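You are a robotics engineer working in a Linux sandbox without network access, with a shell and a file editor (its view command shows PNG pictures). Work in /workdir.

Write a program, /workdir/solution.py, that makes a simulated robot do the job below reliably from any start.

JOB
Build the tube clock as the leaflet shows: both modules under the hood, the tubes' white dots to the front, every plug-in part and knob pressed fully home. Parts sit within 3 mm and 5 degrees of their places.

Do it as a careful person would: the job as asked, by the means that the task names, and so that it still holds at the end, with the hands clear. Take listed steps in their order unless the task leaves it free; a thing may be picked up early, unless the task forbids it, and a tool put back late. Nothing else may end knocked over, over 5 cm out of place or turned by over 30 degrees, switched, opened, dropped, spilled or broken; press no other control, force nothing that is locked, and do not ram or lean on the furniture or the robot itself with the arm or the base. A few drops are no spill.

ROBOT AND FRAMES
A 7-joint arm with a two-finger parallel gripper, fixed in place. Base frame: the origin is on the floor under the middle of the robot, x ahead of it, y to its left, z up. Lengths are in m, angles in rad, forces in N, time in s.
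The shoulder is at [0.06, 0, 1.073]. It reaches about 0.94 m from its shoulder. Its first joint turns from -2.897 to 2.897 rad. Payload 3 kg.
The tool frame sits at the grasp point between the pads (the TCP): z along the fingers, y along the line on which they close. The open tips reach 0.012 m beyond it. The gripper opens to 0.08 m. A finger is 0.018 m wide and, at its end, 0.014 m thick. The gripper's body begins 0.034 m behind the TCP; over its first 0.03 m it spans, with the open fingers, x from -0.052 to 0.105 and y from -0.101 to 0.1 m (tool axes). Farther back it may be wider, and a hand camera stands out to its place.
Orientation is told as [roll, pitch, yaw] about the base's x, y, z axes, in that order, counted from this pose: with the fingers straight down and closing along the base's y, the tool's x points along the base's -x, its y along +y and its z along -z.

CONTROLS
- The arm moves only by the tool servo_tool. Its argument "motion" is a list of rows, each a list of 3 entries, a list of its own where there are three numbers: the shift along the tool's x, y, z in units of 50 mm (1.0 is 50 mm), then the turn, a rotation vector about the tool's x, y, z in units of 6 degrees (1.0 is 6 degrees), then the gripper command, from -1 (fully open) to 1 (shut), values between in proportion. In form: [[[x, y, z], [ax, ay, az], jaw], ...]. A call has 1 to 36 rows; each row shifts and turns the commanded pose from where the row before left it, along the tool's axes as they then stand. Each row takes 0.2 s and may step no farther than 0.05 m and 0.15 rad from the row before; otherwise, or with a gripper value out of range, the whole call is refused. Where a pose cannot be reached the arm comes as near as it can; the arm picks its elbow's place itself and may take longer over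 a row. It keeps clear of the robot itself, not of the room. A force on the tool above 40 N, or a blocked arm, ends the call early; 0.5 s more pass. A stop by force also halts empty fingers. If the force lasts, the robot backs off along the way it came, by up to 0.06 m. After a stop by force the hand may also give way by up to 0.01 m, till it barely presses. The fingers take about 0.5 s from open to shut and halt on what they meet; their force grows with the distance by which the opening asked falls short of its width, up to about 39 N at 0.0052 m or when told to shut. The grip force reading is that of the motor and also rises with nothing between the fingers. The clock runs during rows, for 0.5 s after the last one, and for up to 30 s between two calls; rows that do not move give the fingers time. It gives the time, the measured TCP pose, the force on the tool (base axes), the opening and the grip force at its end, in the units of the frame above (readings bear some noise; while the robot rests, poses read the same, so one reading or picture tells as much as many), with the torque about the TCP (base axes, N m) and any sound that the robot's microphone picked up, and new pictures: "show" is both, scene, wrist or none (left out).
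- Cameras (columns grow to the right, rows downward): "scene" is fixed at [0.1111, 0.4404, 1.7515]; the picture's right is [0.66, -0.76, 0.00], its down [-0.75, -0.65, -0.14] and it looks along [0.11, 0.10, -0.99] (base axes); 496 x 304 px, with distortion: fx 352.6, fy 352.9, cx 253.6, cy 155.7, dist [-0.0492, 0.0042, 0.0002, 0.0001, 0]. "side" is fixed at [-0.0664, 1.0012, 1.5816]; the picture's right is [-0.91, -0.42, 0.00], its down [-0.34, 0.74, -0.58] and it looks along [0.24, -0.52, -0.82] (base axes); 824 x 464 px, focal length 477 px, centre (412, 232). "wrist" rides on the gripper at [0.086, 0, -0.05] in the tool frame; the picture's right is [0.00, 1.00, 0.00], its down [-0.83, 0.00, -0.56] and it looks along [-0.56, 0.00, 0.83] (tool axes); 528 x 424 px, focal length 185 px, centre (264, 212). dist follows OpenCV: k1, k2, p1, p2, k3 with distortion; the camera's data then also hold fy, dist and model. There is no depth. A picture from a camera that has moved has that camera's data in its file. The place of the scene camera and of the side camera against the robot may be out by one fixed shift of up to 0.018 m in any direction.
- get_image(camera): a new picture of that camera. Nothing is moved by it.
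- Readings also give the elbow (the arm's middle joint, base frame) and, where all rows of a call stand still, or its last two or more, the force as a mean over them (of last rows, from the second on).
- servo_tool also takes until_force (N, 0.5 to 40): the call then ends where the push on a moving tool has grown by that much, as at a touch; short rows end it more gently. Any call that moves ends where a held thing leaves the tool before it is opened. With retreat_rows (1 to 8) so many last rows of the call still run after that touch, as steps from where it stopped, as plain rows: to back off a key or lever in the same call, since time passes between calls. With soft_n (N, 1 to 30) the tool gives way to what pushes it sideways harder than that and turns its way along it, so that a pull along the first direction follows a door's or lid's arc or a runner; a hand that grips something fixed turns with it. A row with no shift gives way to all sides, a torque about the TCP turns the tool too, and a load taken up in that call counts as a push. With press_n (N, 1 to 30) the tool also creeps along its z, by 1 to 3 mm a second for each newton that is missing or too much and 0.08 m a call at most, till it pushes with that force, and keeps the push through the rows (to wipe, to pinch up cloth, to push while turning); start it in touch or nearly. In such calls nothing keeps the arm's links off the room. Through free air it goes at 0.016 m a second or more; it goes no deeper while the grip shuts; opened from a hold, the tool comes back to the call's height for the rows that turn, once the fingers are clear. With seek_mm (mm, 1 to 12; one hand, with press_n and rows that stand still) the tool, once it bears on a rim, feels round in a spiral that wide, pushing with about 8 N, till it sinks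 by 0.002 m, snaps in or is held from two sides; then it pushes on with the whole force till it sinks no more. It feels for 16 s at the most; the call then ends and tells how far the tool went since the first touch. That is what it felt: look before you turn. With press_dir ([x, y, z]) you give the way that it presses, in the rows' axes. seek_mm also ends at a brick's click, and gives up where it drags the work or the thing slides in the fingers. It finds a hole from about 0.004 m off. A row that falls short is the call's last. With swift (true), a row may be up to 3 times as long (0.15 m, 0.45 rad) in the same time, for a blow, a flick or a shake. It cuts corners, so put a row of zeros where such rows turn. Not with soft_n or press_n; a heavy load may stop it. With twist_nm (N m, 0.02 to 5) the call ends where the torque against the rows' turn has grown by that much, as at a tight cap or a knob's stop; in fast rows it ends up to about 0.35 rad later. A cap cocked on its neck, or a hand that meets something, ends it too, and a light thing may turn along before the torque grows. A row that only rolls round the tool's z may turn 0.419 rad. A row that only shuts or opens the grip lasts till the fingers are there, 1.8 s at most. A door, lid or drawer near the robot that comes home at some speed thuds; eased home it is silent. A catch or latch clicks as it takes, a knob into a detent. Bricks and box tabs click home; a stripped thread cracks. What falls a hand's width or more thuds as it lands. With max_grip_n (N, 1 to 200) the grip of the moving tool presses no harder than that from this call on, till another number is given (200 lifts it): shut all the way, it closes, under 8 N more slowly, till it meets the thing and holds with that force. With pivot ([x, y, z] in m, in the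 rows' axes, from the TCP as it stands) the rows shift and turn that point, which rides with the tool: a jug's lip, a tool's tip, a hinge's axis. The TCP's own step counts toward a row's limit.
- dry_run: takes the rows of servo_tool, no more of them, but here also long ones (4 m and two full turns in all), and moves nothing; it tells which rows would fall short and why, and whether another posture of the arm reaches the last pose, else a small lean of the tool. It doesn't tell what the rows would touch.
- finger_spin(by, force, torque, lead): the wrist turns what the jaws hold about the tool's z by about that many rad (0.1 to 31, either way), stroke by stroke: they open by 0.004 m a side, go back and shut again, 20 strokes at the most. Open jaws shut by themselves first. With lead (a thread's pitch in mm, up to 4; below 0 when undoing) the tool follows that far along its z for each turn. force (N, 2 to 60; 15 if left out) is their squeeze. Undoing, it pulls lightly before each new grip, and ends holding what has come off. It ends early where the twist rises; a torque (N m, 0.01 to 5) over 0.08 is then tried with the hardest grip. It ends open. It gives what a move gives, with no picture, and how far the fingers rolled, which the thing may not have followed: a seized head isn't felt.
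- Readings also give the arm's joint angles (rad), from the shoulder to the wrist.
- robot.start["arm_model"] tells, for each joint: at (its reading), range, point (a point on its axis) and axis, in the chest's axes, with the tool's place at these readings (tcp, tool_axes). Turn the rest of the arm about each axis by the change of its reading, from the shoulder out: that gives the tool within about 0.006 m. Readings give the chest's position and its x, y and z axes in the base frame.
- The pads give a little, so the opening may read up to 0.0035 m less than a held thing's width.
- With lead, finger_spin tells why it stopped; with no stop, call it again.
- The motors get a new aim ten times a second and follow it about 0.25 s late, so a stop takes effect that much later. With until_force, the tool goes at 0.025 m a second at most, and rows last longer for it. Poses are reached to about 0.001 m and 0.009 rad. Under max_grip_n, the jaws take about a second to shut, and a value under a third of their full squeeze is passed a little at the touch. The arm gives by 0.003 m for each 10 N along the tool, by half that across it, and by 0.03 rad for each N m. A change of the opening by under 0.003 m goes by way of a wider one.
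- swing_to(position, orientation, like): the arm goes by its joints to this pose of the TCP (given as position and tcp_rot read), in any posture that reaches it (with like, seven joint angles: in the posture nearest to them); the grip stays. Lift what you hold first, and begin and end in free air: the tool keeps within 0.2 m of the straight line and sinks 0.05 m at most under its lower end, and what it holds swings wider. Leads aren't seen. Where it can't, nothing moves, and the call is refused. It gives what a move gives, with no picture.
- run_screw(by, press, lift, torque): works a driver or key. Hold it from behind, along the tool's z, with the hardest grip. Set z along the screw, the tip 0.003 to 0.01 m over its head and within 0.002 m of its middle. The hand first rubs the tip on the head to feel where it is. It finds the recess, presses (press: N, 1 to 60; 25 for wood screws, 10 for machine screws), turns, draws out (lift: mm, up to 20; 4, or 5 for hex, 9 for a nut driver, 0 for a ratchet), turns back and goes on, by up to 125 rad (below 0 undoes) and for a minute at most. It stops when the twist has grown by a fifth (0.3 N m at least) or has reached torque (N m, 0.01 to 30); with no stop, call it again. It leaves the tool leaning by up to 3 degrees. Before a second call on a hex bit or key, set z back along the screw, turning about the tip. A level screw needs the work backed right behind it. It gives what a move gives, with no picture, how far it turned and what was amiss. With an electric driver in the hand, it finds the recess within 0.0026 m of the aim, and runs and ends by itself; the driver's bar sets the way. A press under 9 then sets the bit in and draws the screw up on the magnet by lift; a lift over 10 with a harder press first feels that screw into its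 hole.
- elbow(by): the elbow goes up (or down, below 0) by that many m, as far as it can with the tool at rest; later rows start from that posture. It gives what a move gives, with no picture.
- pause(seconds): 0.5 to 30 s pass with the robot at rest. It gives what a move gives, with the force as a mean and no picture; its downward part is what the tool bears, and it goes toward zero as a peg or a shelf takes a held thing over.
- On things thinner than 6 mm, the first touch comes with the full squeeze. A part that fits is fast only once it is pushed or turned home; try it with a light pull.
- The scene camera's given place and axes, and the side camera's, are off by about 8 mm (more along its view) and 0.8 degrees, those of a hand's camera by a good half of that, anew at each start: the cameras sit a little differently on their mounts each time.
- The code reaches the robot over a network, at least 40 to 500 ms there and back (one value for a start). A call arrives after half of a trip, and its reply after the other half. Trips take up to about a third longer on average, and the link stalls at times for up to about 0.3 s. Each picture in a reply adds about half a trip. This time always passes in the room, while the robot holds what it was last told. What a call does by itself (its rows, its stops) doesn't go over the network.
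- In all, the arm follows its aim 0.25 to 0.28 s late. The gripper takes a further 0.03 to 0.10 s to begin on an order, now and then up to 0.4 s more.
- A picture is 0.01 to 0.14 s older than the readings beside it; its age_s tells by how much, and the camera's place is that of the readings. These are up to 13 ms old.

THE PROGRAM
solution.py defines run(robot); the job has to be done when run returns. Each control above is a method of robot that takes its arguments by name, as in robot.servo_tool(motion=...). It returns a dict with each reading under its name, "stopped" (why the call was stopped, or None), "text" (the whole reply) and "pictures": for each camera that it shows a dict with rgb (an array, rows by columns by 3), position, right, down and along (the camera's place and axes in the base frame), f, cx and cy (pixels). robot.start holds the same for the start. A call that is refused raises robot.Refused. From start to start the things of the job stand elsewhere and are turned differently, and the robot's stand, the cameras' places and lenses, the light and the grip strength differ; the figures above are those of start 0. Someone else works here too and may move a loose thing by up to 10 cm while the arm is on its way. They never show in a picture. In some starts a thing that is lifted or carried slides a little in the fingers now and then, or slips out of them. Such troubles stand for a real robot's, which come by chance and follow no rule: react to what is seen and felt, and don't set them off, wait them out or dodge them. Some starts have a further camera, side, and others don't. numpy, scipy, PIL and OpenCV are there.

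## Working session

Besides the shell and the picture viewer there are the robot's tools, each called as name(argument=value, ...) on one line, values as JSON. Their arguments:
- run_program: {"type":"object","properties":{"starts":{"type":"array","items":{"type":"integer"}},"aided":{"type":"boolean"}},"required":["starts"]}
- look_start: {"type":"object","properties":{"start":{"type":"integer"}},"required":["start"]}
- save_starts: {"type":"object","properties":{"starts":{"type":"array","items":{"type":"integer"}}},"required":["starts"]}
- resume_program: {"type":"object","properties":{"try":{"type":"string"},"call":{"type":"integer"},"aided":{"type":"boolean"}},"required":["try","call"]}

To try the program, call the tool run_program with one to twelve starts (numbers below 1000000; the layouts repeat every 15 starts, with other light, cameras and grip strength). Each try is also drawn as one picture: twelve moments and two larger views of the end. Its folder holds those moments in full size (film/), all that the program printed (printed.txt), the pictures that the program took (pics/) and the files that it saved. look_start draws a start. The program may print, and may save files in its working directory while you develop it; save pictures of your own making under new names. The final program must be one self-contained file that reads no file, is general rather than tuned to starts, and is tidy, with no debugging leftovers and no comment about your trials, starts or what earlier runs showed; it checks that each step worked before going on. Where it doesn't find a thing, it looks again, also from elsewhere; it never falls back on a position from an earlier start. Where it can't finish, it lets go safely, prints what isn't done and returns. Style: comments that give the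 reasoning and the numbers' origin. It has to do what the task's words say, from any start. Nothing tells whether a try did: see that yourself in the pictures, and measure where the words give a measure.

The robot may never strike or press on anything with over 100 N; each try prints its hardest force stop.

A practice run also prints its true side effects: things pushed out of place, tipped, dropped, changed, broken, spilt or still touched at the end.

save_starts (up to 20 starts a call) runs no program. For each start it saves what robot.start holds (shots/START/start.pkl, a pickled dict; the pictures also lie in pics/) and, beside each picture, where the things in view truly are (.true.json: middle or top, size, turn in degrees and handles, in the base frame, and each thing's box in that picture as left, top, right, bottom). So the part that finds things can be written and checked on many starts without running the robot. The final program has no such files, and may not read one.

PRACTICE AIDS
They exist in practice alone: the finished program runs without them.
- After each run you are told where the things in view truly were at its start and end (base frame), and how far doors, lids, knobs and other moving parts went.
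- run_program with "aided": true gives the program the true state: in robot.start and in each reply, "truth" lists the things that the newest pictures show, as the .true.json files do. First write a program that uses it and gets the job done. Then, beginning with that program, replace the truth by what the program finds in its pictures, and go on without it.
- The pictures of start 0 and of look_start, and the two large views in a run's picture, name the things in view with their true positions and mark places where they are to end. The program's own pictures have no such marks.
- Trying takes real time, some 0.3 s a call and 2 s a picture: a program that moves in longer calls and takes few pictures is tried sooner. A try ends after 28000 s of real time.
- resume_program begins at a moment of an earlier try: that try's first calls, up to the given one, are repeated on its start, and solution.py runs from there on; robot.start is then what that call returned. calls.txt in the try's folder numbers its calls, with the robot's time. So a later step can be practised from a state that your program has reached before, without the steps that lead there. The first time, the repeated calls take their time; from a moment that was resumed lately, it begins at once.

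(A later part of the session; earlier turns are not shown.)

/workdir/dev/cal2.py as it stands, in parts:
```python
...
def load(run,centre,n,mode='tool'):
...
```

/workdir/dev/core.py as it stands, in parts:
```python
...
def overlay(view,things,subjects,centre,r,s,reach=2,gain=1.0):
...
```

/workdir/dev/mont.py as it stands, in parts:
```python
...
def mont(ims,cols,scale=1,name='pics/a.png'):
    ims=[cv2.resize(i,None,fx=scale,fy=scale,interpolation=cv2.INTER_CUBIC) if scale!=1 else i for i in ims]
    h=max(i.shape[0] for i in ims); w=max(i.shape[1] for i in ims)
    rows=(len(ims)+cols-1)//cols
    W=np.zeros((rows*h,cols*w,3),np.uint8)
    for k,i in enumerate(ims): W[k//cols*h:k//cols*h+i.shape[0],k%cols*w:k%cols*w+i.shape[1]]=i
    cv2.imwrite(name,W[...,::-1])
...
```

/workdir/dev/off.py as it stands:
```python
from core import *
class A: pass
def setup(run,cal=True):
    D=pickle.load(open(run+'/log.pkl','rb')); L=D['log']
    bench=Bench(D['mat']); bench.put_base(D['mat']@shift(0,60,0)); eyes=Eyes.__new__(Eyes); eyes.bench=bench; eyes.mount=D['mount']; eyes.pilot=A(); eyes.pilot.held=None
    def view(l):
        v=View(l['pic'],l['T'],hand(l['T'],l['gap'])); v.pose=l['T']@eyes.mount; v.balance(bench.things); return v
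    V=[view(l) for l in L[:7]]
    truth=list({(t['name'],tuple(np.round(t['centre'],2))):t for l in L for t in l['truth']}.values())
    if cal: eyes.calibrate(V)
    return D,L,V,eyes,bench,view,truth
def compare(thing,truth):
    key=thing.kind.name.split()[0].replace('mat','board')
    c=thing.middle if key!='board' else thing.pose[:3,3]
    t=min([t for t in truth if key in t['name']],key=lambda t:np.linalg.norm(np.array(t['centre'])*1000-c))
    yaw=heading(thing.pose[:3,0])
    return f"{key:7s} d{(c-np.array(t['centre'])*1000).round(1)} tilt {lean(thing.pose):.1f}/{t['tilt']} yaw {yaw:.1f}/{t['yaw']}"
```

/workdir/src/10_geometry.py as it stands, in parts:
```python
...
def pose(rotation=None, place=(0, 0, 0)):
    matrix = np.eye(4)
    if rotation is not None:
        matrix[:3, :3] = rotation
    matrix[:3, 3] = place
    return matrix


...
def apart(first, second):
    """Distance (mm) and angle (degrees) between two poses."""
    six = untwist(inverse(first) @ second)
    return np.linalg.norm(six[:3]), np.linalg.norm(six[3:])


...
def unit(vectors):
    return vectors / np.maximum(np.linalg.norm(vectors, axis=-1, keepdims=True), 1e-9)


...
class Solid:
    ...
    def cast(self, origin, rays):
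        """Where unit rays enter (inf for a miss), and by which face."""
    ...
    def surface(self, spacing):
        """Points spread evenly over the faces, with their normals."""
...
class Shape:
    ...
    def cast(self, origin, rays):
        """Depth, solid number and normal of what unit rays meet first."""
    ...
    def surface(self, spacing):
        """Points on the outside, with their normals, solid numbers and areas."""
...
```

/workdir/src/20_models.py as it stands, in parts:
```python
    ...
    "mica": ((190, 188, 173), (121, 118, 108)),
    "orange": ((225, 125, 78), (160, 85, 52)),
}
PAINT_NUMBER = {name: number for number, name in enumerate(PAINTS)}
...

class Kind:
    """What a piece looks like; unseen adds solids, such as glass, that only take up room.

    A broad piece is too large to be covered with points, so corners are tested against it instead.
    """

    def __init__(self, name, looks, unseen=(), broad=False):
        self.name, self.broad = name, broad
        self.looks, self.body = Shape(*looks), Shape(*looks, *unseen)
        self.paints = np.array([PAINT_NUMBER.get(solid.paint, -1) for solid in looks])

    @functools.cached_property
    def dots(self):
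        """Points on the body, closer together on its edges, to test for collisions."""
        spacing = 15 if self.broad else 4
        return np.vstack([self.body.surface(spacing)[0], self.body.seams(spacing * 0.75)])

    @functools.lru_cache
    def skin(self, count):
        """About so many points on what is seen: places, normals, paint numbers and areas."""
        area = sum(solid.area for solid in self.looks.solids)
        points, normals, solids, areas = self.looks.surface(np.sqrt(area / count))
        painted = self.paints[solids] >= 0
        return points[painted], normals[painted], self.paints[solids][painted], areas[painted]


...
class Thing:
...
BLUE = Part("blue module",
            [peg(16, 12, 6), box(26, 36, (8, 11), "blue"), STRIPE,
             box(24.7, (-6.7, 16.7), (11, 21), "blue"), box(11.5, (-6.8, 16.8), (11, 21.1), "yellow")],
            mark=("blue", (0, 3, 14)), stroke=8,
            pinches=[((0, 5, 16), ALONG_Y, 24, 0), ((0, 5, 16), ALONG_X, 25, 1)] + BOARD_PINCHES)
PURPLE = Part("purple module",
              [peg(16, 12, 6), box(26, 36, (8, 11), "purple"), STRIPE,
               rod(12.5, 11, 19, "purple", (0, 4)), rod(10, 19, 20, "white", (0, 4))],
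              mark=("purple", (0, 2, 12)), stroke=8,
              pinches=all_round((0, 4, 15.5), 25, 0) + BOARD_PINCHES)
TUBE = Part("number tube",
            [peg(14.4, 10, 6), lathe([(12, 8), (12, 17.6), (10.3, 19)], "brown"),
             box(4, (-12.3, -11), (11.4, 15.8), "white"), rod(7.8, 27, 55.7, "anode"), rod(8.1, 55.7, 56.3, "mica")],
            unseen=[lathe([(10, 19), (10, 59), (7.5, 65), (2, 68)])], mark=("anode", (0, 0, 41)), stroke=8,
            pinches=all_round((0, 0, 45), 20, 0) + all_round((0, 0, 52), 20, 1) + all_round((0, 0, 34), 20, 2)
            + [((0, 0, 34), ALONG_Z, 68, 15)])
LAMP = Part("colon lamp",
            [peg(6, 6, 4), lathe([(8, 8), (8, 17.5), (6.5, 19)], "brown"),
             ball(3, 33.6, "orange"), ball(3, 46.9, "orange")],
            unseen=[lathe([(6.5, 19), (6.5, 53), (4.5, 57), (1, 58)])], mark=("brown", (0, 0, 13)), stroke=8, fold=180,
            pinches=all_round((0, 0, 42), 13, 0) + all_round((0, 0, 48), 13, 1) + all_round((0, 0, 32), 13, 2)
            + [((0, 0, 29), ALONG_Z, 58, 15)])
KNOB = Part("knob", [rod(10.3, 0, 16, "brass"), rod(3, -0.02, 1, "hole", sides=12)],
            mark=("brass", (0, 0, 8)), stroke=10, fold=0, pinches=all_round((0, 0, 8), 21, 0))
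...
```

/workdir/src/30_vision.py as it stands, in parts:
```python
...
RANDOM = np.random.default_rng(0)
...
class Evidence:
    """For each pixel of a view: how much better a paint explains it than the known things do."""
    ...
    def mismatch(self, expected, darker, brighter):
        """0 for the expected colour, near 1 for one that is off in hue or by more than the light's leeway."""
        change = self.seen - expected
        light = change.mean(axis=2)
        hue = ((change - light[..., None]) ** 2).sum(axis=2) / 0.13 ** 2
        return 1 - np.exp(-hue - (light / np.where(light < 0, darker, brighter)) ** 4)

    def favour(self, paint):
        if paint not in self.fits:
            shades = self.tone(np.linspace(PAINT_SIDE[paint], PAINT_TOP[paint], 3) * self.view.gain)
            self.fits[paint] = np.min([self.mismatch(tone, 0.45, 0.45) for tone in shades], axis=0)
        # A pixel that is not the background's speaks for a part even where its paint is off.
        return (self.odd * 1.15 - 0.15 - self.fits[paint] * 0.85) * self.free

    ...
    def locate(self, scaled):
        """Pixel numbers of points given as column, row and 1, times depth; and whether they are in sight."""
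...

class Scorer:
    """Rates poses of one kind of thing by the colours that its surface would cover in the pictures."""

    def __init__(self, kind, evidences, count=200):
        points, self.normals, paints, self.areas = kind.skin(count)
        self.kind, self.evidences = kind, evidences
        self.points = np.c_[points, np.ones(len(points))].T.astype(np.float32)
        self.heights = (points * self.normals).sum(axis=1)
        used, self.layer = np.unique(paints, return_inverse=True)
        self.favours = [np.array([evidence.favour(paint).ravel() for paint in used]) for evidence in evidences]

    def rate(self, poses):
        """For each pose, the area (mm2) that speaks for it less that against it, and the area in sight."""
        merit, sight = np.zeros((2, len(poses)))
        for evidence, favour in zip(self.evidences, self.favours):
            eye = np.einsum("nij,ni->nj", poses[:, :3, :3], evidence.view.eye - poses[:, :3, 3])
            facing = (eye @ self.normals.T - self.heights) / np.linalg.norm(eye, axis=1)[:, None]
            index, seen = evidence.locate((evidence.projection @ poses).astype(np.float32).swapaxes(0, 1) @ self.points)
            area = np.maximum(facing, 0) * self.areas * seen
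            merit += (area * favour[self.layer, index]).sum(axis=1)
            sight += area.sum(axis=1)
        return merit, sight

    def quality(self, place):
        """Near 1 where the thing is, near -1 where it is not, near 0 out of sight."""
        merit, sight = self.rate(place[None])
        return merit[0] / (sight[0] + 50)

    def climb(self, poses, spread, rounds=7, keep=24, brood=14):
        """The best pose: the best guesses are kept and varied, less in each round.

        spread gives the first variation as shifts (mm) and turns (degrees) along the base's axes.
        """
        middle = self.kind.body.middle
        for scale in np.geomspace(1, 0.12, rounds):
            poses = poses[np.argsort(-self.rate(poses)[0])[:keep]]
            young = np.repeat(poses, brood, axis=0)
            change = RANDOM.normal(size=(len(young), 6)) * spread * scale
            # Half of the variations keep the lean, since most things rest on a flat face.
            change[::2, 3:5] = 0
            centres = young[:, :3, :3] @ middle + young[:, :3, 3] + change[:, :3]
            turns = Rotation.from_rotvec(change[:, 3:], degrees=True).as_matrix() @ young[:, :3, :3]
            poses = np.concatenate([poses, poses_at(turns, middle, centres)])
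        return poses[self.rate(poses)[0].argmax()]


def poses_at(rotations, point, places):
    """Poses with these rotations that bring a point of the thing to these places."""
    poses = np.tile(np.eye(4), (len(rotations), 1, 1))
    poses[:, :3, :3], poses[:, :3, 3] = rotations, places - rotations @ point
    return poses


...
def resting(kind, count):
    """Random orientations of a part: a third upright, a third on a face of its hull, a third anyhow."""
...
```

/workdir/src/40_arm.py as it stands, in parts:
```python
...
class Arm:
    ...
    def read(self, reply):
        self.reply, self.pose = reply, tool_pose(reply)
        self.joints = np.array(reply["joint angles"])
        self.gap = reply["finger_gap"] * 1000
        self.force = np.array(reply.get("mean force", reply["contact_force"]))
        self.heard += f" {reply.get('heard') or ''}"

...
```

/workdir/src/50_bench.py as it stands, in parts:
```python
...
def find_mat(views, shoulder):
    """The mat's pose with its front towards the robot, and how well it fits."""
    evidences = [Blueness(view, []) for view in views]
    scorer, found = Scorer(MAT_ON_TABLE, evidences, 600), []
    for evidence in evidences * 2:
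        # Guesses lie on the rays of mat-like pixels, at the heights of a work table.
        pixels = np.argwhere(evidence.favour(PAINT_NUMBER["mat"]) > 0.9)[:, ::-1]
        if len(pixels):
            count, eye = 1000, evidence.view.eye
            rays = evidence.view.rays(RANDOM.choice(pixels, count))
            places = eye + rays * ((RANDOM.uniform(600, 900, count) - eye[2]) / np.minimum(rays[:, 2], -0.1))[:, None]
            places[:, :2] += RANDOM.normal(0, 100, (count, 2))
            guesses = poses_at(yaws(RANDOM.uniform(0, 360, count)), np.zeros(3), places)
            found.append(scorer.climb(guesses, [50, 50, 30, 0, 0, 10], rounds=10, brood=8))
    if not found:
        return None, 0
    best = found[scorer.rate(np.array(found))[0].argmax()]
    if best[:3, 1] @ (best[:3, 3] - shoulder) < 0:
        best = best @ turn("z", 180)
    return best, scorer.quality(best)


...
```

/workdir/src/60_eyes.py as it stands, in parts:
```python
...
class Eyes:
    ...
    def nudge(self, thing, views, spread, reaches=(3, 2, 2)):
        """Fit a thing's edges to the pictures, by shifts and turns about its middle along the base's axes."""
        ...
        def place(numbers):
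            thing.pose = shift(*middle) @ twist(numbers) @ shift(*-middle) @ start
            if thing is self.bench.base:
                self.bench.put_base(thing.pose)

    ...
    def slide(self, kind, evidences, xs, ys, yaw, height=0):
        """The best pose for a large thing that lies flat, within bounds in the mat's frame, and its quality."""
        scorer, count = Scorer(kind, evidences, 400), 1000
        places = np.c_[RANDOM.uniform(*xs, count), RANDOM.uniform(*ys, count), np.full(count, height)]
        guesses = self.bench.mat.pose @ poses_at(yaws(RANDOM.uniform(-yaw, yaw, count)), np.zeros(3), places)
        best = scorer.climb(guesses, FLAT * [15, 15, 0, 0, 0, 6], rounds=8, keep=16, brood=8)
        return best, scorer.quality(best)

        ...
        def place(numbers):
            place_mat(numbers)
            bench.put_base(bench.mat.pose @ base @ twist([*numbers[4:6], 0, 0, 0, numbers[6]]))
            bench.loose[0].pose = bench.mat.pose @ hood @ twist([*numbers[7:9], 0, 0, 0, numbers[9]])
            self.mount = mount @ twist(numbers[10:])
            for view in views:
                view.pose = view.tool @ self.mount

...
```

View /workdir/pics/a.png

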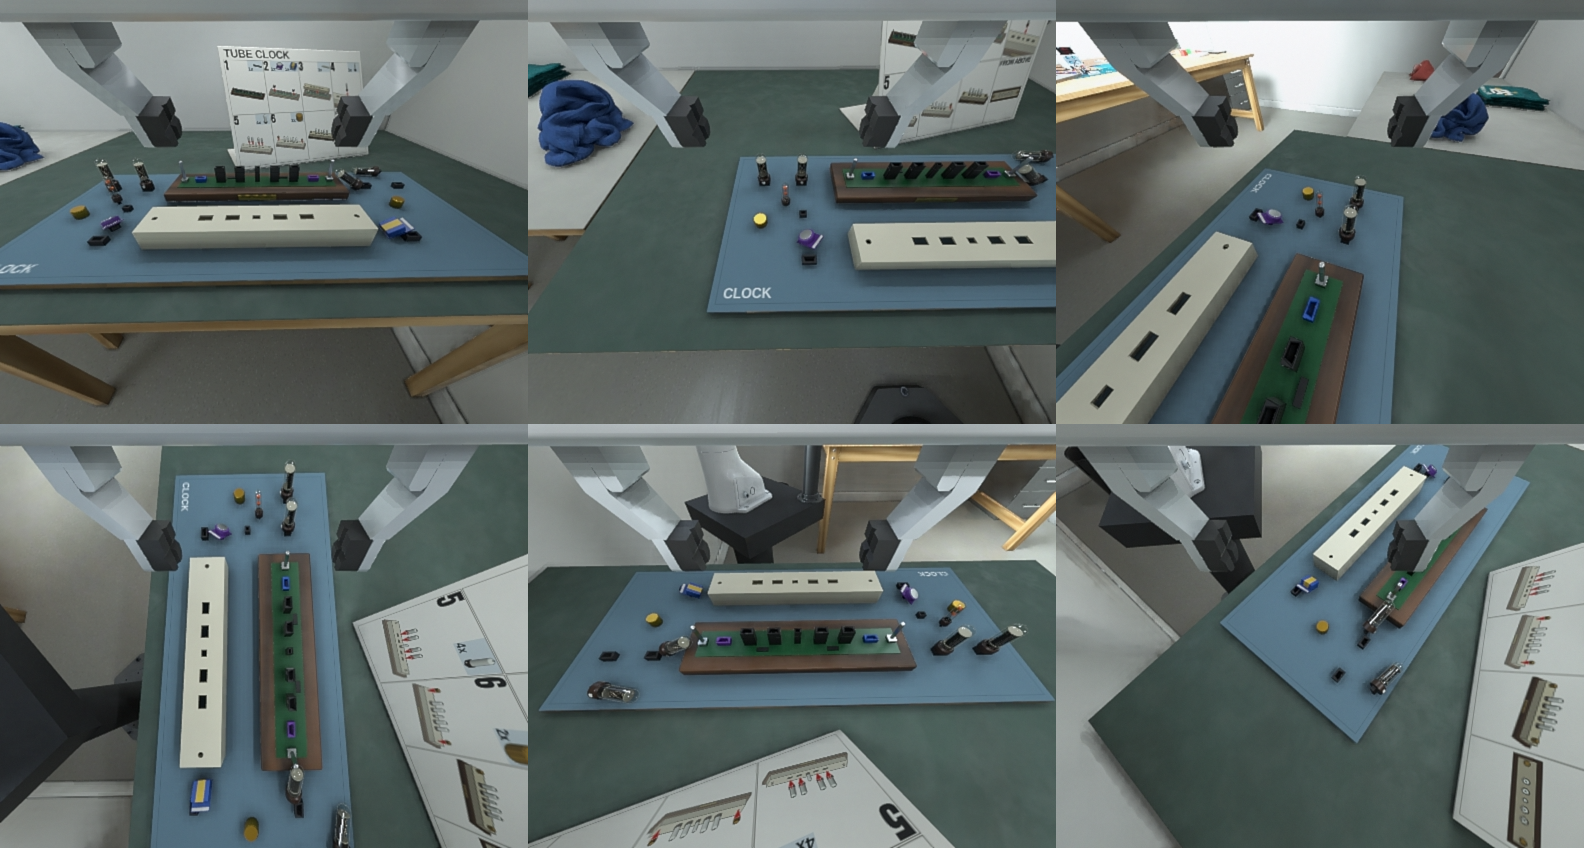

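```bash
cd /workdir/dev && cat > t2.py <<'E'
from off import *
D=pickle.load(open('/workdir/runs/012_start19/log.pkl','rb')); L=D['log']
ims=[l['pic']['rgb'][212-48:212+48,264-48:264+48][::-1,::-1] for l in L[7:]]
mont(ims,6,2.4,'/workdir/pics/a.png')
E
OMP_NUM_THREADS=1 python3 t2.py
```

```text
(no output)
```

View /workdir/pics/a.png

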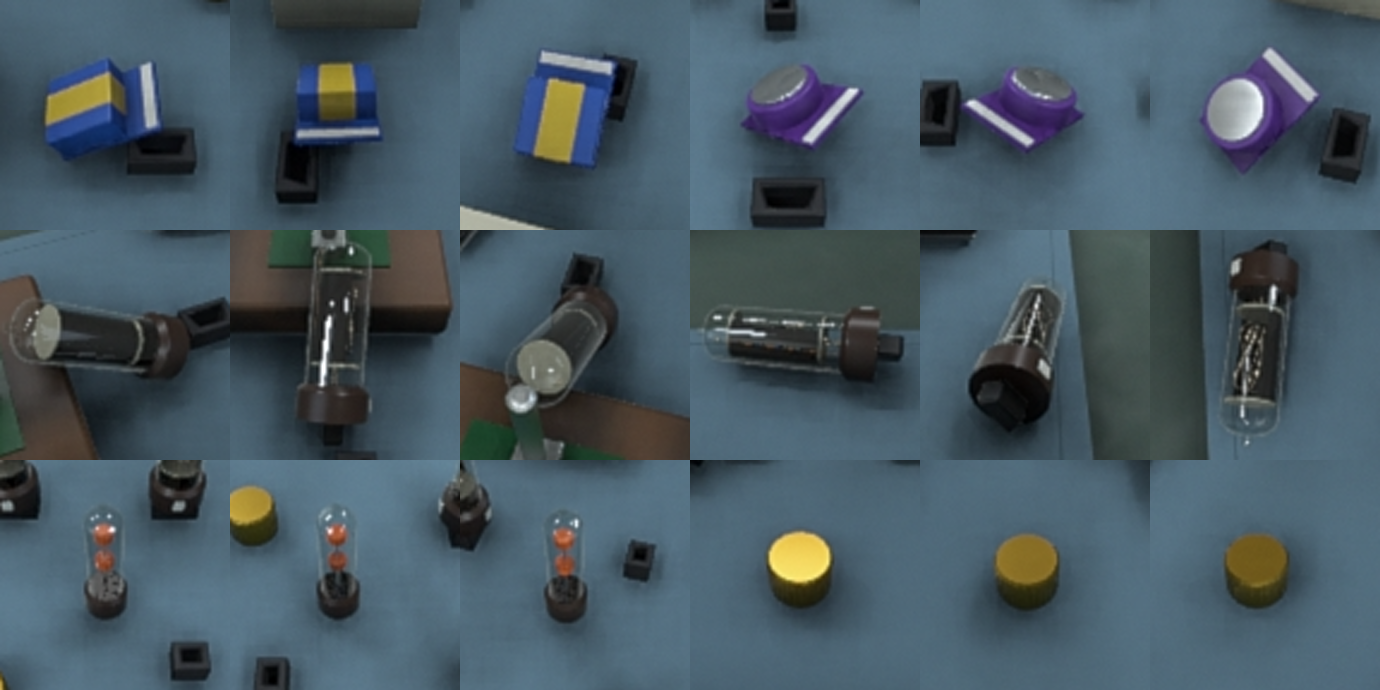

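```bash
cd /workdir/dev && cat > t2.py <<'E'
from off import *
D,L,V,eyes,bench,view,truth=setup('/workdir/runs/012_start19')
ims=[]
def g(x): return np.repeat(np.clip(x*127+128,0,255).astype('u1')[...,None],3,2)
for i,ps in ((7,('blue','yellow','white')),(10,('purple','white','black')),(13,('brown','anode','mica')),(18,('brown','anode','white')),(19,('brown','orange','black'))):
    v=view(L[i]); t=time.time(); e=Evidence(v,bench.things); print(time.time()-t,v.gain)
    c=lambda x:x[212-48:212+48,264-48:264+48][::-1,::-1]
    ims+=[c(L[i]['pic']['rgb']),c(g(e.odd*2-1))]+[c(g(e.favour(PAINT_NUMBER[p]))) for p in ps]
mont(ims,5,1.8,'/workdir/pics/a.png')
E
OMP_NUM_THREADS=1 python3 t2.py; OMP_NUM_THREADS=1 python3 paints.py ../runs/012_start15 ../runs/012_start19 ../runs/012_start23
```

```text
0.1856067180633545 [0.76 0.79 0.79]
0.17350554466247559 [0.81 0.85 0.85]
0.18665504455566406 [0.66 0.7  0.7 ]
0.17295455932617188 [0.72 0.76 0.75]
0.17345738410949707 [0.79 0.83 0.82]
../runs/012_start15 mount [ 0.03 -2.58 -1.68 -0.57 -0.06  0.12]
../runs/012_start19 mount [-3.31 -0.85  3.65  0.14  0.31 -0.17]
../runs/012_start23 mount [-5.14  1.7   5.56  0.28  0.29 -0.09]
mat     top   63 [ 99. 125. 145.] was [ 99. 125. 144.] light [-0.01  0.03] hue [0.   0.01]
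mat     side  8 [82. 72. 53.] was [82. 72. 53.] light [-0.3   0.07] hue [0.03 0.22]
table   top   63 [84. 99. 95.] was [83. 99. 94.] light [-0.14  0.08] hue [0.01 0.01]
table   side  4 [ 86. 101.  97.] was [83. 99. 94.] light [-0.01  0.02] hue [0.01 0.01]
wood    top   61 [103.  85.  75.] was [103.  85.  75.] light [-0.18  0.14] hue [0.02 0.04]
wood    side  50 [46. 39. 34.] was [46. 39. 34.] light [-0.25  0.29] hue [0.05 0.12]
circuit top   59 [53. 90. 67.] was [50. 90. 64.] light [-0.23  0.31] hue [0.04 0.09]
circuit side  9 [22. 31. 17.] was [26. 45. 30.] light [-0.21  0.7 ] hue [0.08 0.11]
black   top   61 [26. 27. 30.] was [36. 37. 39.] light [-0.32  0.26] hue [0.02 0.07]
black   side  62 [23. 25. 27.] was [22. 24. 25.] light [-0.3   0.23] hue [0.04 0.06]
hole    top   47 [40. 45. 43.] was [36. 40. 38.] light [-0.48  0.44] hue [0.04 0.21]
steel   top   30 [187. 189. 195.] was [186. 189. 191.] light [-0.31  0.46] hue [0.01 0.02]
steel   side  56 [67. 76. 70.] was [70. 78. 74.] light [-0.49  0.37] hue [0.06 0.11]
cream   top   56 [233. 229. 211.] was [233. 229. 210.] light [-0.09  0.12] hue [0.01 0.01]
cream   side  54 [122. 122. 114.] was [122. 122. 113.] light [-0.22  0.19] hue [0.01 0.04]
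paper   top   15 [171. 168. 163.] was [190. 188. 180.] light [-0.12  0.24] hue [0.01 0.02]
paper   side  14 [148. 149. 147.] was [160. 160. 158.] light [-0.41  0.22] hue [0.01 0.02]
blue    top   33 [ 31.  52. 117.] was [ 45.  80. 165.] light [-0.37  0.56] hue [0.11 0.19]
blue    side  28 [12. 38. 75.] was [14. 40. 85.] light [-0.19  0.41] hue [0.09 0.18]
purple  top   31 [ 70.  45. 110.] was [105.  58. 160.] light [-0.39  0.48] hue [0.08 0.18]
purple  side  27 [43. 28. 73.] was [46. 28. 78.] light [-0.62  0.22] hue [0.05 0.28]
yellow  top   8 [230. 202.  84.] was [230. 202.  84.] light [-0.09  0.06] hue [0.05 0.11]
yellow  side  4 [119. 101.  37.] was [119. 101.  37.] light [-0.09  0.09] hue [0.03 0.07]
white   top   10 [240. 243. 243.] was [240. 243. 241.] light [-0.23  0.27] hue [0.02 0.03]
white   side  9 [156. 160. 161.] was [156. 161. 160.] light [-0.09  0.09] hue [0.01 0.01]
brass   top   57 [203. 163.  62.] was [215. 170.  60.] light [-0.37  0.5 ] hue [0.05 0.16]
brass   side  55 [56. 53. 22.] was [56. 53. 22.] light [-0.07  0.2 ] hue [0.08 0.25]
brown   top   45 [45. 44. 43.] was [54. 48. 47.] light [-0.26  0.33] hue [0.02 0.06]
brown   side  43 [31. 27. 27.] was [33. 28. 28.] light [-0.2   0.15] hue [0.04 0.07]
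anode   side  45 [49. 49. 45.] was [49. 49. 45.] light [-0.27  0.24] hue [0.03 0.08]
mica    top   42 [191. 188. 174.] was [190. 188. 173.] light [-0.08  0.08] hue [0.01 0.02]
```

View /workdir/pics/a.png

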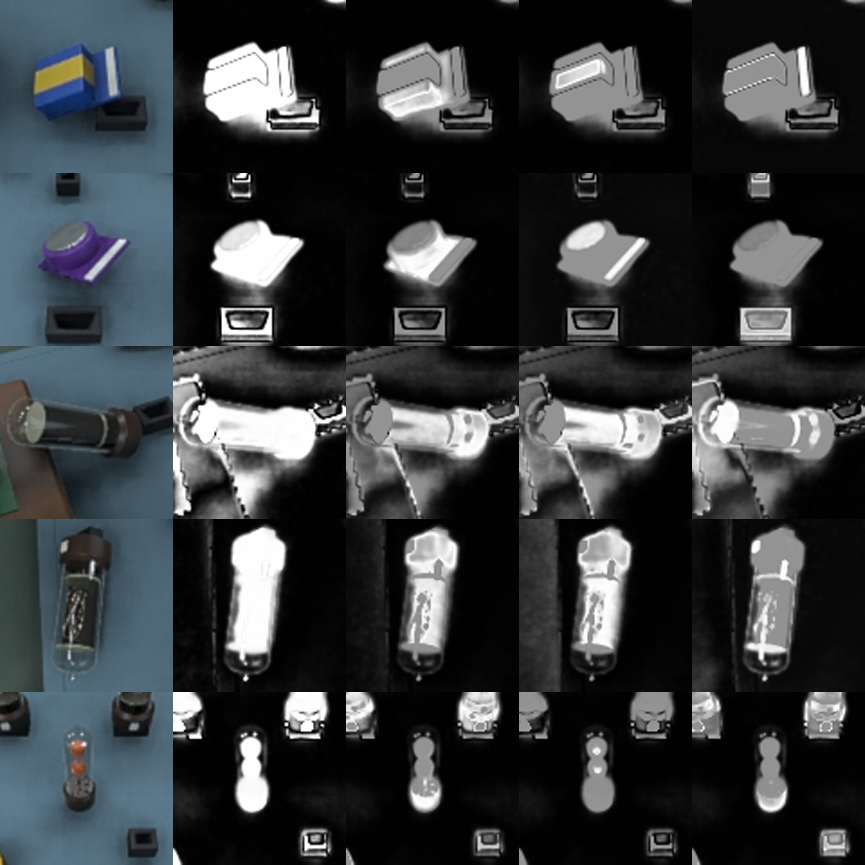

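```bash
cd /workdir && python3 - <<'E'
import re
p='src/30_vision.py'; s=open(p).read()
s=s.replace('''        hue = ((change - light[..., None]) ** 2).sum(axis=2) / 0.13 ** 2
        return 1 - np.exp(-hue - (light / np.where(light < 0, darker, brighter)) ** 4)
''','''        # Sheen and shade change a strong colour's hue more than a grey's.
        hue = change.var(axis=2) / (0.055 + 0.3 * expected.std(axis=-1)) ** 2
        return 1 - np.exp(-hue - np.square(np.square(light / np.where(light < 0, darker, brighter))))
''')
a=s.index('class Scorer:'); b=s.index('def poses_at')
s=s[:a]+'''class Scorer:
    """Rates poses of one kind of thing by the colours that its surface would cover in the pictures."""

    def __init__(self, kind, evidences, count=200):
        points, self.normals, paints, self.areas = kind.skin(count)
        self.kind, self.evidences = kind, evidences
        self.points = np.c_[points, np.ones(len(points))].T.astype(np.float32)
        self.heights = (points * self.normals).sum(axis=1)
        used, self.layer = np.unique(paints, return_inverse=True)
        self.favours = [np.array([evidence.favour(paint).ravel() for paint in used]) for evidence in evidences]

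    def rate(self, poses):
        """For each pose, the area (mm2) that speaks for it less that against it, and the area in sight."""
        merit, sight = np.zeros((2, len(poses)))
        for evidence, favour in zip(self.evidences, self.favours):
            eye = np.einsum("nij,ni->nj", poses[:, :3, :3], evidence.view.eye - poses[:, :3, 3])
            facing = (eye @ self.normals.T - self.heights) / np.linalg.norm(eye, axis=1)[:, None]
            index, seen = evidence.locate((evidence.projection @ poses).astype(np.float32).swapaxes(0, 1) @ self.points)
            side = ((eye - self.kind.body.middle) @ SIDES.T).argmax(axis=1)
            area = np.maximum(facing, 0) * self.areas[side] * seen
            merit += (area * favour[self.layer, index]).sum(axis=1)
            sight += area.sum(axis=1)
        return merit, sight

    def quality(self, place):
        """Near 1 where the thing is, near -1 where it is not, near 0 out of sight."""
        merit, sight = self.rate(place[None])
        return merit[0] / (sight[0] + 50)

    def climb(self, poses, spread, rounds=14, keep=60, budget=720):
        """The best pose. Each of the best guesses is varied by itself; fewer stay in from round to round.

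        spread gives the first variation as shifts (mm) and turns (degrees) along the base's axes.
        """
        middle, merits = self.kind.body.middle, self.rate(poses)[0]
        for scale, count in zip(np.geomspace(1, 0.15, rounds), np.geomspace(keep, 3, rounds).astype(int)):
            best = np.argsort(-merits)[:count]
            poses, merits, brood = poses[best], merits[best], budget // count
            young = np.repeat(poses, brood, axis=0)
            # Varying only some of the six numbers at a time succeeds more often.
            change = RANDOM.normal(size=(len(young), 6)) * (RANDOM.random((len(young), 6)) < 0.6) * spread * scale
            centres = young[:, :3, :3] @ middle + young[:, :3, 3] + change[:, :3]
            turns = Rotation.from_rotvec(change[:, 3:], degrees=True).as_matrix() @ young[:, :3, :3]
            young = poses_at(turns, middle, centres)
            rated = self.rate(young)[0]
            heirs = rated.reshape(-1, brood).argmax(axis=1) + np.arange(len(poses)) * brood
            better = rated[heirs] > merits
            poses[better], merits[better] = young[heirs[better]], rated[heirs[better]]
        return poses[merits.argmax()]


'''+s[b:]
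open(p,'w').write(s)

p='src/20_models.py'; s=open(p).read()
s=s.replace('''        """About so many points on what is seen: places, normals, paint numbers and areas."""
        area = sum(solid.area for solid in self.looks.solids)
        points, normals, solids, areas = self.looks.surface(np.sqrt(area / count))
        painted = self.paints[solids] >= 0
        return points[painted], normals[painted], self.paints[solids][painted], areas[painted]
''','''        """About so many points on what is seen: places, normals, paint numbers, and areas from all SIDES.

        From a side where the piece hides a point behind another of its solids, the point's area is 0.
        """
        area = sum(solid.area for solid in self.looks.solids)
        points, normals, solids, areas = self.looks.surface(np.sqrt(area / count))
        shown = []
        for eye in self.body.middle + SIDES * 8 * self.body.radius:
            depth, first, _ = self.looks.cast(eye, unit(points - eye))
            shown.append((first == solids) | (depth > np.linalg.norm(points - eye, axis=1) - 0.5))
        return points, normals, self.paints[solids], areas * shown
''')
s=s.replace('''

class Kind:''','''
# 200 directions spread evenly over the sphere, a golden angle apart.
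SIDES = np.array([(np.sqrt(1 - z * z) * np.cos(2.39996 * i), np.sqrt(1 - z * z) * np.sin(2.39996 * i), z)
                  for i, z in enumerate(np.linspace(-0.995, 0.995, 200))])


class Kind:''',1)
s=s.replace('''"orange": ((225, 125, 78), (160, 85, 52)),''','''"orange": ((215, 110, 65), (140, 62, 40)),''')
open(p,'w').write(s)
p='src/50_bench.py'; s=open(p).read()
s=s.replace("[50, 50, 30, 0, 0, 10], rounds=10, brood=8)","[50, 50, 30, 0, 0, 10], keep=20, budget=160)")
open(p,'w').write(s)
p='src/60_eyes.py'; s=open(p).read()
s=s.replace("rounds=8, keep=16, brood=8)","rounds=10, keep=16, budget=128)")
open(p,'w').write(s)
E
cd dev && cat > t3.py <<'E'
from off import *
KN={'blue':BLUE,'purple':PURPLE,'number':TUBE,'colon':LAMP,'brass':KNOB}
ims=[]
for run in sys.argv[1:]:
    D,L,V,eyes,bench,view,truth=setup(run)
    for i in range(7,len(L),3):
        t=L[i]['tag']; k=KN[t['name'].split()[0]]; W=[view(l) for l in L[i:i+3]]
        E=[Evidence(v,bench.things) for v in W]
        for rep in range(3):
            t0=time.time()
            mark=np.array(t['centre'])*1000+RANDOM.normal(0,3,3); n=3000
            sc=Scorer(k,E)
            P=sc.climb(poses_at(resting(k,n),k.body.middle,mark+RANDOM.normal(0,4,(n,3))),[3,3,3,14,14,20])
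            th=Thing(k,P); a=compare(th,[t]); q=sc.quality(P); bench.loose.append(th)
            t1=time.time(); sh=eyes.nudge(th,W,[2,2,2,6,6,6])
            print(a,'q%.2f'%q,'|',compare(th,[t])[8:],'q%.2f sh%.2f'%(sc.quality(th.pose),sh),'%.1f %.1f'%(t1-t0,time.time()-t1))
            if rep==0: ims+=[overlay(v,bench.things,[th],th.middle,42,2) for v in W]
            bench.loose.pop()
mont(ims,9,1,'/workdir/pics/a.png')
E
OMP_NUM_THREADS=1 python3 t3.py ../runs/012_start19 ../runs/012_start15 ../runs/012_start23
```

```text
blue    d[ 0.1 -0.9  1.2] tilt 29.4/30 yaw 43.5/47.0 q0.72 | d[ 0.5 -0.4  0.7] tilt 29.7/30 yaw 47.4/47.0 q0.67 sh0.73 1.1 0.1
blue    d[ 0.  -0.9  1.1] tilt 29.5/30 yaw 43.0/47.0 q0.72 | d[ 0.5 -0.4  0.7] tilt 29.8/30 yaw 47.4/47.0 q0.67 sh0.73 0.2 0.1
blue    d[ 0.4 -0.9  0.9] tilt 30.4/30 yaw 43.5/47.0 q0.73 | d[ 0.5 -0.4  0.7] tilt 29.8/30 yaw 47.4/47.0 q0.67 sh0.73 0.3 0.1
purple  d[-0.2 -0.5 -0.5] tilt 31.8/30 yaw 3.8/7.0 q0.59 | d[ 0.1 -0.4  0.3] tilt 30.0/30 yaw 6.7/7.0 q0.54 sh0.62 0.9 0.1
purple  d[-0.1 -0.3 -0.7] tilt 31.7/30 yaw 3.5/7.0 q0.60 | d[ 0.1 -0.4  0.3] tilt 30.1/30 yaw 6.7/7.0 q0.55 sh0.62 0.3 0.1
purple  d[-0.2 -0.3 -0.4] tilt 31.1/30 yaw 3.9/7.0 q0.59 | d[ 0.1 -0.4  0.3] tilt 30.0/30 yaw 6.7/7.0 q0.54 sh0.62 0.3 0.1
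number  d[ 0.7  1.1 -1.2] tilt 60.0/58 yaw -163.7/155.0 q0.62 | d[ 0.2  0.3 -0.4] tilt 57.0/58 yaw -163.4/155.0 q0.61 sh0.67 1.5 0.1
number  d[ 0.2  0.6 -1.3] tilt 60.2/58 yaw -165.0/155.0 q0.62 | d[ 0.2  0.3 -0.4] tilt 57.0/58 yaw -163.3/155.0 q0.61 sh0.69 0.4 0.1
number  d[ 0.4 -0.4 -0.3] tilt 57.1/58 yaw -178.6/155.0 q0.62 | d[ 0.2  0.3 -0.4] tilt 57.1/58 yaw -175.6/155.0 q0.59 sh0.65 0.4 0.1
number  d[ 1.2 -1.9 -3. ] tilt 93.4/93 yaw -161.3/31.0 q0.44 | d[ 0.7 -1.1 -0.1] tilt 91.9/93 yaw -149.8/31.0 q0.38 sh0.56 1.3 0.1
number  d[-0.1 -0.8 -3.3] tilt 96.2/93 yaw 31.9/31.0 q0.46 | d[ 0.2 -1.4 -1.8] tilt 96.7/93 yaw 30.8/31.0 q0.42 sh0.49 0.4 0.1
number  d[ 1.2 -1.5 -2. ] tilt 92.7/93 yaw -150.9/31.0 q0.45 | d[ 0.8 -1.1  0.1] tilt 93.0/93 yaw -147.5/31.0 q0.39 sh0.64 0.4 0.1
colon   d[-0.1  0.8 -0.3] tilt 1.2/0 yaw 119.1/8.0 q0.40 | d[-0.3  0.6  0.3] tilt 1.0/0 yaw 120.2/8.0 q0.37 sh0.76 1.1 0.0
colon   d[-0.1  0.7 -0.4] tilt 1.2/0 yaw 119.0/8.0 q0.41 | d[-0.3  0.6  0.3] tilt 0.9/0 yaw 121.1/8.0 q0.37 sh0.75 0.4 0.0
colon   d[ 0.2  0.6 -1.2] tilt 1.3/0 yaw 116.9/8.0 q0.41 | d[-0.3  0.6  0.2] tilt 1.0/0 yaw 118.2/8.0 q0.38 sh0.70 0.5 0.0
knob    d[ 0.9 -0.1  0.7] tilt 178.5/0 yaw 46.9/-5.0 q0.58 | d[ 0.4  0.  -0.5] tilt 176.6/0 yaw 46.5/-5.0 q0.54 sh0.61 0.9 0.0
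knob    d[ 1.3 -0.1  0.3] tilt 175.4/0 yaw 33.2/-5.0 q0.58 | d[ 0.4  0.  -0.5] tilt 176.6/0 yaw 34.1/-5.0 q0.55 sh0.59 0.4 0.0
knob    d[ 1.3 -0.3  0.8] tilt 173.3/0 yaw 36.0/-5.0 q0.58 | d[ 0.4  0.  -0.5] tilt 176.5/0 yaw 37.2/-5.0 q0.55 sh0.59 0.5 0.0
number  d[ 0.2  0.2 -2.5] tilt 97.4/93 yaw 151.9/154.0 q0.68 | d[ 0.6  0.1 -1.3] tilt 94.1/93 yaw 149.5/154.0 q0.67 sh0.63 1.6 0.1
number  d[ 1.   1.6 -4. ] tilt 99.7/93 yaw 155.5/154.0 q0.67 | d[ 0.5  0.3 -1.6] tilt 94.8/93 yaw 150.7/154.0 q0.69 sh0.62 0.5 0.1
number  d[ 0.4  0.8 -2.4] tilt 96.1/93 yaw 153.6/154.0 q0.68 | d[ 0.7  0.1 -1.1] tilt 93.6/93 yaw 148.5/154.0 q0.66 sh0.65 0.7 0.1
colon   d[ 0.4 -0.4 -0.9] tilt 1.2/0 yaw 141.7/-20.0 q0.55 | d[ 0.1 -0.3  0. ] tilt 0.9/0 yaw 143.3/-20.0 q0.51 sh0.75 1.2 0.0
colon   d[ 0.5  0.  -0.7] tilt 1.1/0 yaw 174.6/-20.0 q0.56 | d[ 0.1 -0.4  0. ] tilt 1.0/0 yaw 176.1/-20.0 q0.51 sh0.78 0.4 0.0
colon   d[ 0.2 -0.4 -1.1] tilt 1.0/0 yaw 142.1/-20.0 q0.55 | d[ 0.1 -0.3  0. ] tilt 1.1/0 yaw 144.1/-20.0 q0.51 sh0.74 0.5 0.1
number  d[-0.7  0.5 -0.5] tilt 1.1/0 yaw 58.8/-45.0 q0.57 | d[-0.5  0.4 -0.2] tilt 0.2/0 yaw 57.6/-45.0 q0.57 sh0.84 1.6 0.1
number  d[-0.7  0.4 -1. ] tilt 2.0/0 yaw 58.6/-45.0 q0.59 | d[-0.5  0.4 -0.2] tilt 0.2/0 yaw 59.9/-45.0 q0.55 sh0.85 0.4 0.1
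number  d[-0.8  0.6 -1.2] tilt 3.2/0 yaw 59.8/-45.0 q0.58 | d[-0.5  0.4 -0.2] tilt 0.2/0 yaw 58.4/-45.0 q0.55 sh0.84 0.4 0.1
blue    d[-0.8  0.4  1. ] tilt 29.9/30 yaw -151.4/-149.0 q0.72 | d[-0.2  0.4  1.1] tilt 29.8/30 yaw -149.5/-149.0 q0.68 sh0.72 1.4 0.1
blue    d[-0.2  0.1  1.1] tilt 29.0/30 yaw -152.6/-149.0 q0.73 | d[-0.2  0.4  1.1] tilt 29.8/30 yaw -149.5/-149.0 q0.68 sh0.72 0.4 0.1
blue    d[-0.5  0.1  1.2] tilt 29.7/30 yaw -152.0/-149.0 q0.72 | d[-0.1  0.4  1.1] tilt 29.8/30 yaw -149.5/-149.0 q0.68 sh0.71 0.3 0.1
purple  d[ 0.1  0.4 -0.7] tilt 32.5/30 yaw -83.2/-83.0 q0.56 | d[0.  0.4 0.3] tilt 30.6/30 yaw -82.3/-83.0 q0.51 sh0.58 1.4 0.1
purple  d[ 0.3  0.9 -1.2] tilt 33.1/30 yaw -83.0/-83.0 q0.56 | d[0.  0.4 0.3] tilt 30.6/30 yaw -82.3/-83.0 q0.51 sh0.58 0.5 0.1
purple  d[ 0.   0.7 -0.9] tilt 33.2/30 yaw -82.9/-83.0 q0.57 | d[0.  0.4 0.3] tilt 30.6/30 yaw -82.3/-83.0 q0.51 sh0.58 0.5 0.1
number  d[-1.5 -0.7 -1.5] tilt 102.0/93 yaw 168.1/-54.0 q0.57 | d[ 0.3 -0.6 -0.5] tilt 94.1/93 yaw 153.5/-54.0 q0.51 sh0.77 2.4 0.1
number  d[-1.3 -1.2 -1.4] tilt 104.3/93 yaw 178.5/-54.0 q0.56 | d[ 0.3 -0.6 -0.5] tilt 94.1/93 yaw 160.1/-54.0 q0.50 sh0.77 0.7 0.1
number  d[-1.2 -0.4 -1.4] tilt 99.8/93 yaw 159.8/-54.0 q0.56 | d[ 0.3 -0.6 -0.6] tilt 94.1/93 yaw 152.1/-54.0 q0.51 sh0.77 0.6 0.1
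colon   d[ 0.3 -0.6  0.4] tilt 1.5/0 yaw -60.3/141.0 q0.51 | d[ 0.3 -0.4  0.7] tilt 0.2/0 yaw -59.8/141.0 q0.47 sh0.69 1.2 0.1
colon   d[ 0.3 -0.2 -1. ] tilt 1.2/0 yaw -71.2/141.0 q0.51 | d[ 0.3 -0.4  0.7] tilt 0.1/0 yaw -72.0/141.0 q0.48 sh0.67 0.6 0.1
colon   d[ 0.2  0.2 -1.1] tilt 1.6/0 yaw 154.6/141.0 q0.50 | d[ 0.3 -0.5  0.6] tilt 0.2/0 yaw 154.8/141.0 q0.48 sh0.70 0.7 0.1
number  d[0.3 0.3 0. ] tilt 2.3/0 yaw 62.2/-45.0 q0.54 | d[0.  0.3 0.4] tilt 0.4/0 yaw 61.6/-45.0 q0.52 sh0.85 1.8 0.1
number  d[ 0.3  0.7 -0. ] tilt 1.1/0 yaw 67.9/-45.0 q0.54 | d[0.  0.3 0.5] tilt 0.3/0 yaw 66.4/-45.0 q0.52 sh0.85 0.6 0.1
number  d[ 0.2  0.6 -0.5] tilt 1.3/0 yaw -116.2/-45.0 q0.53 | d[-0.2  0.4  0.5] tilt 0.3/0 yaw -117.2/-45.0 q0.48 sh0.86 0.5 0.1
```

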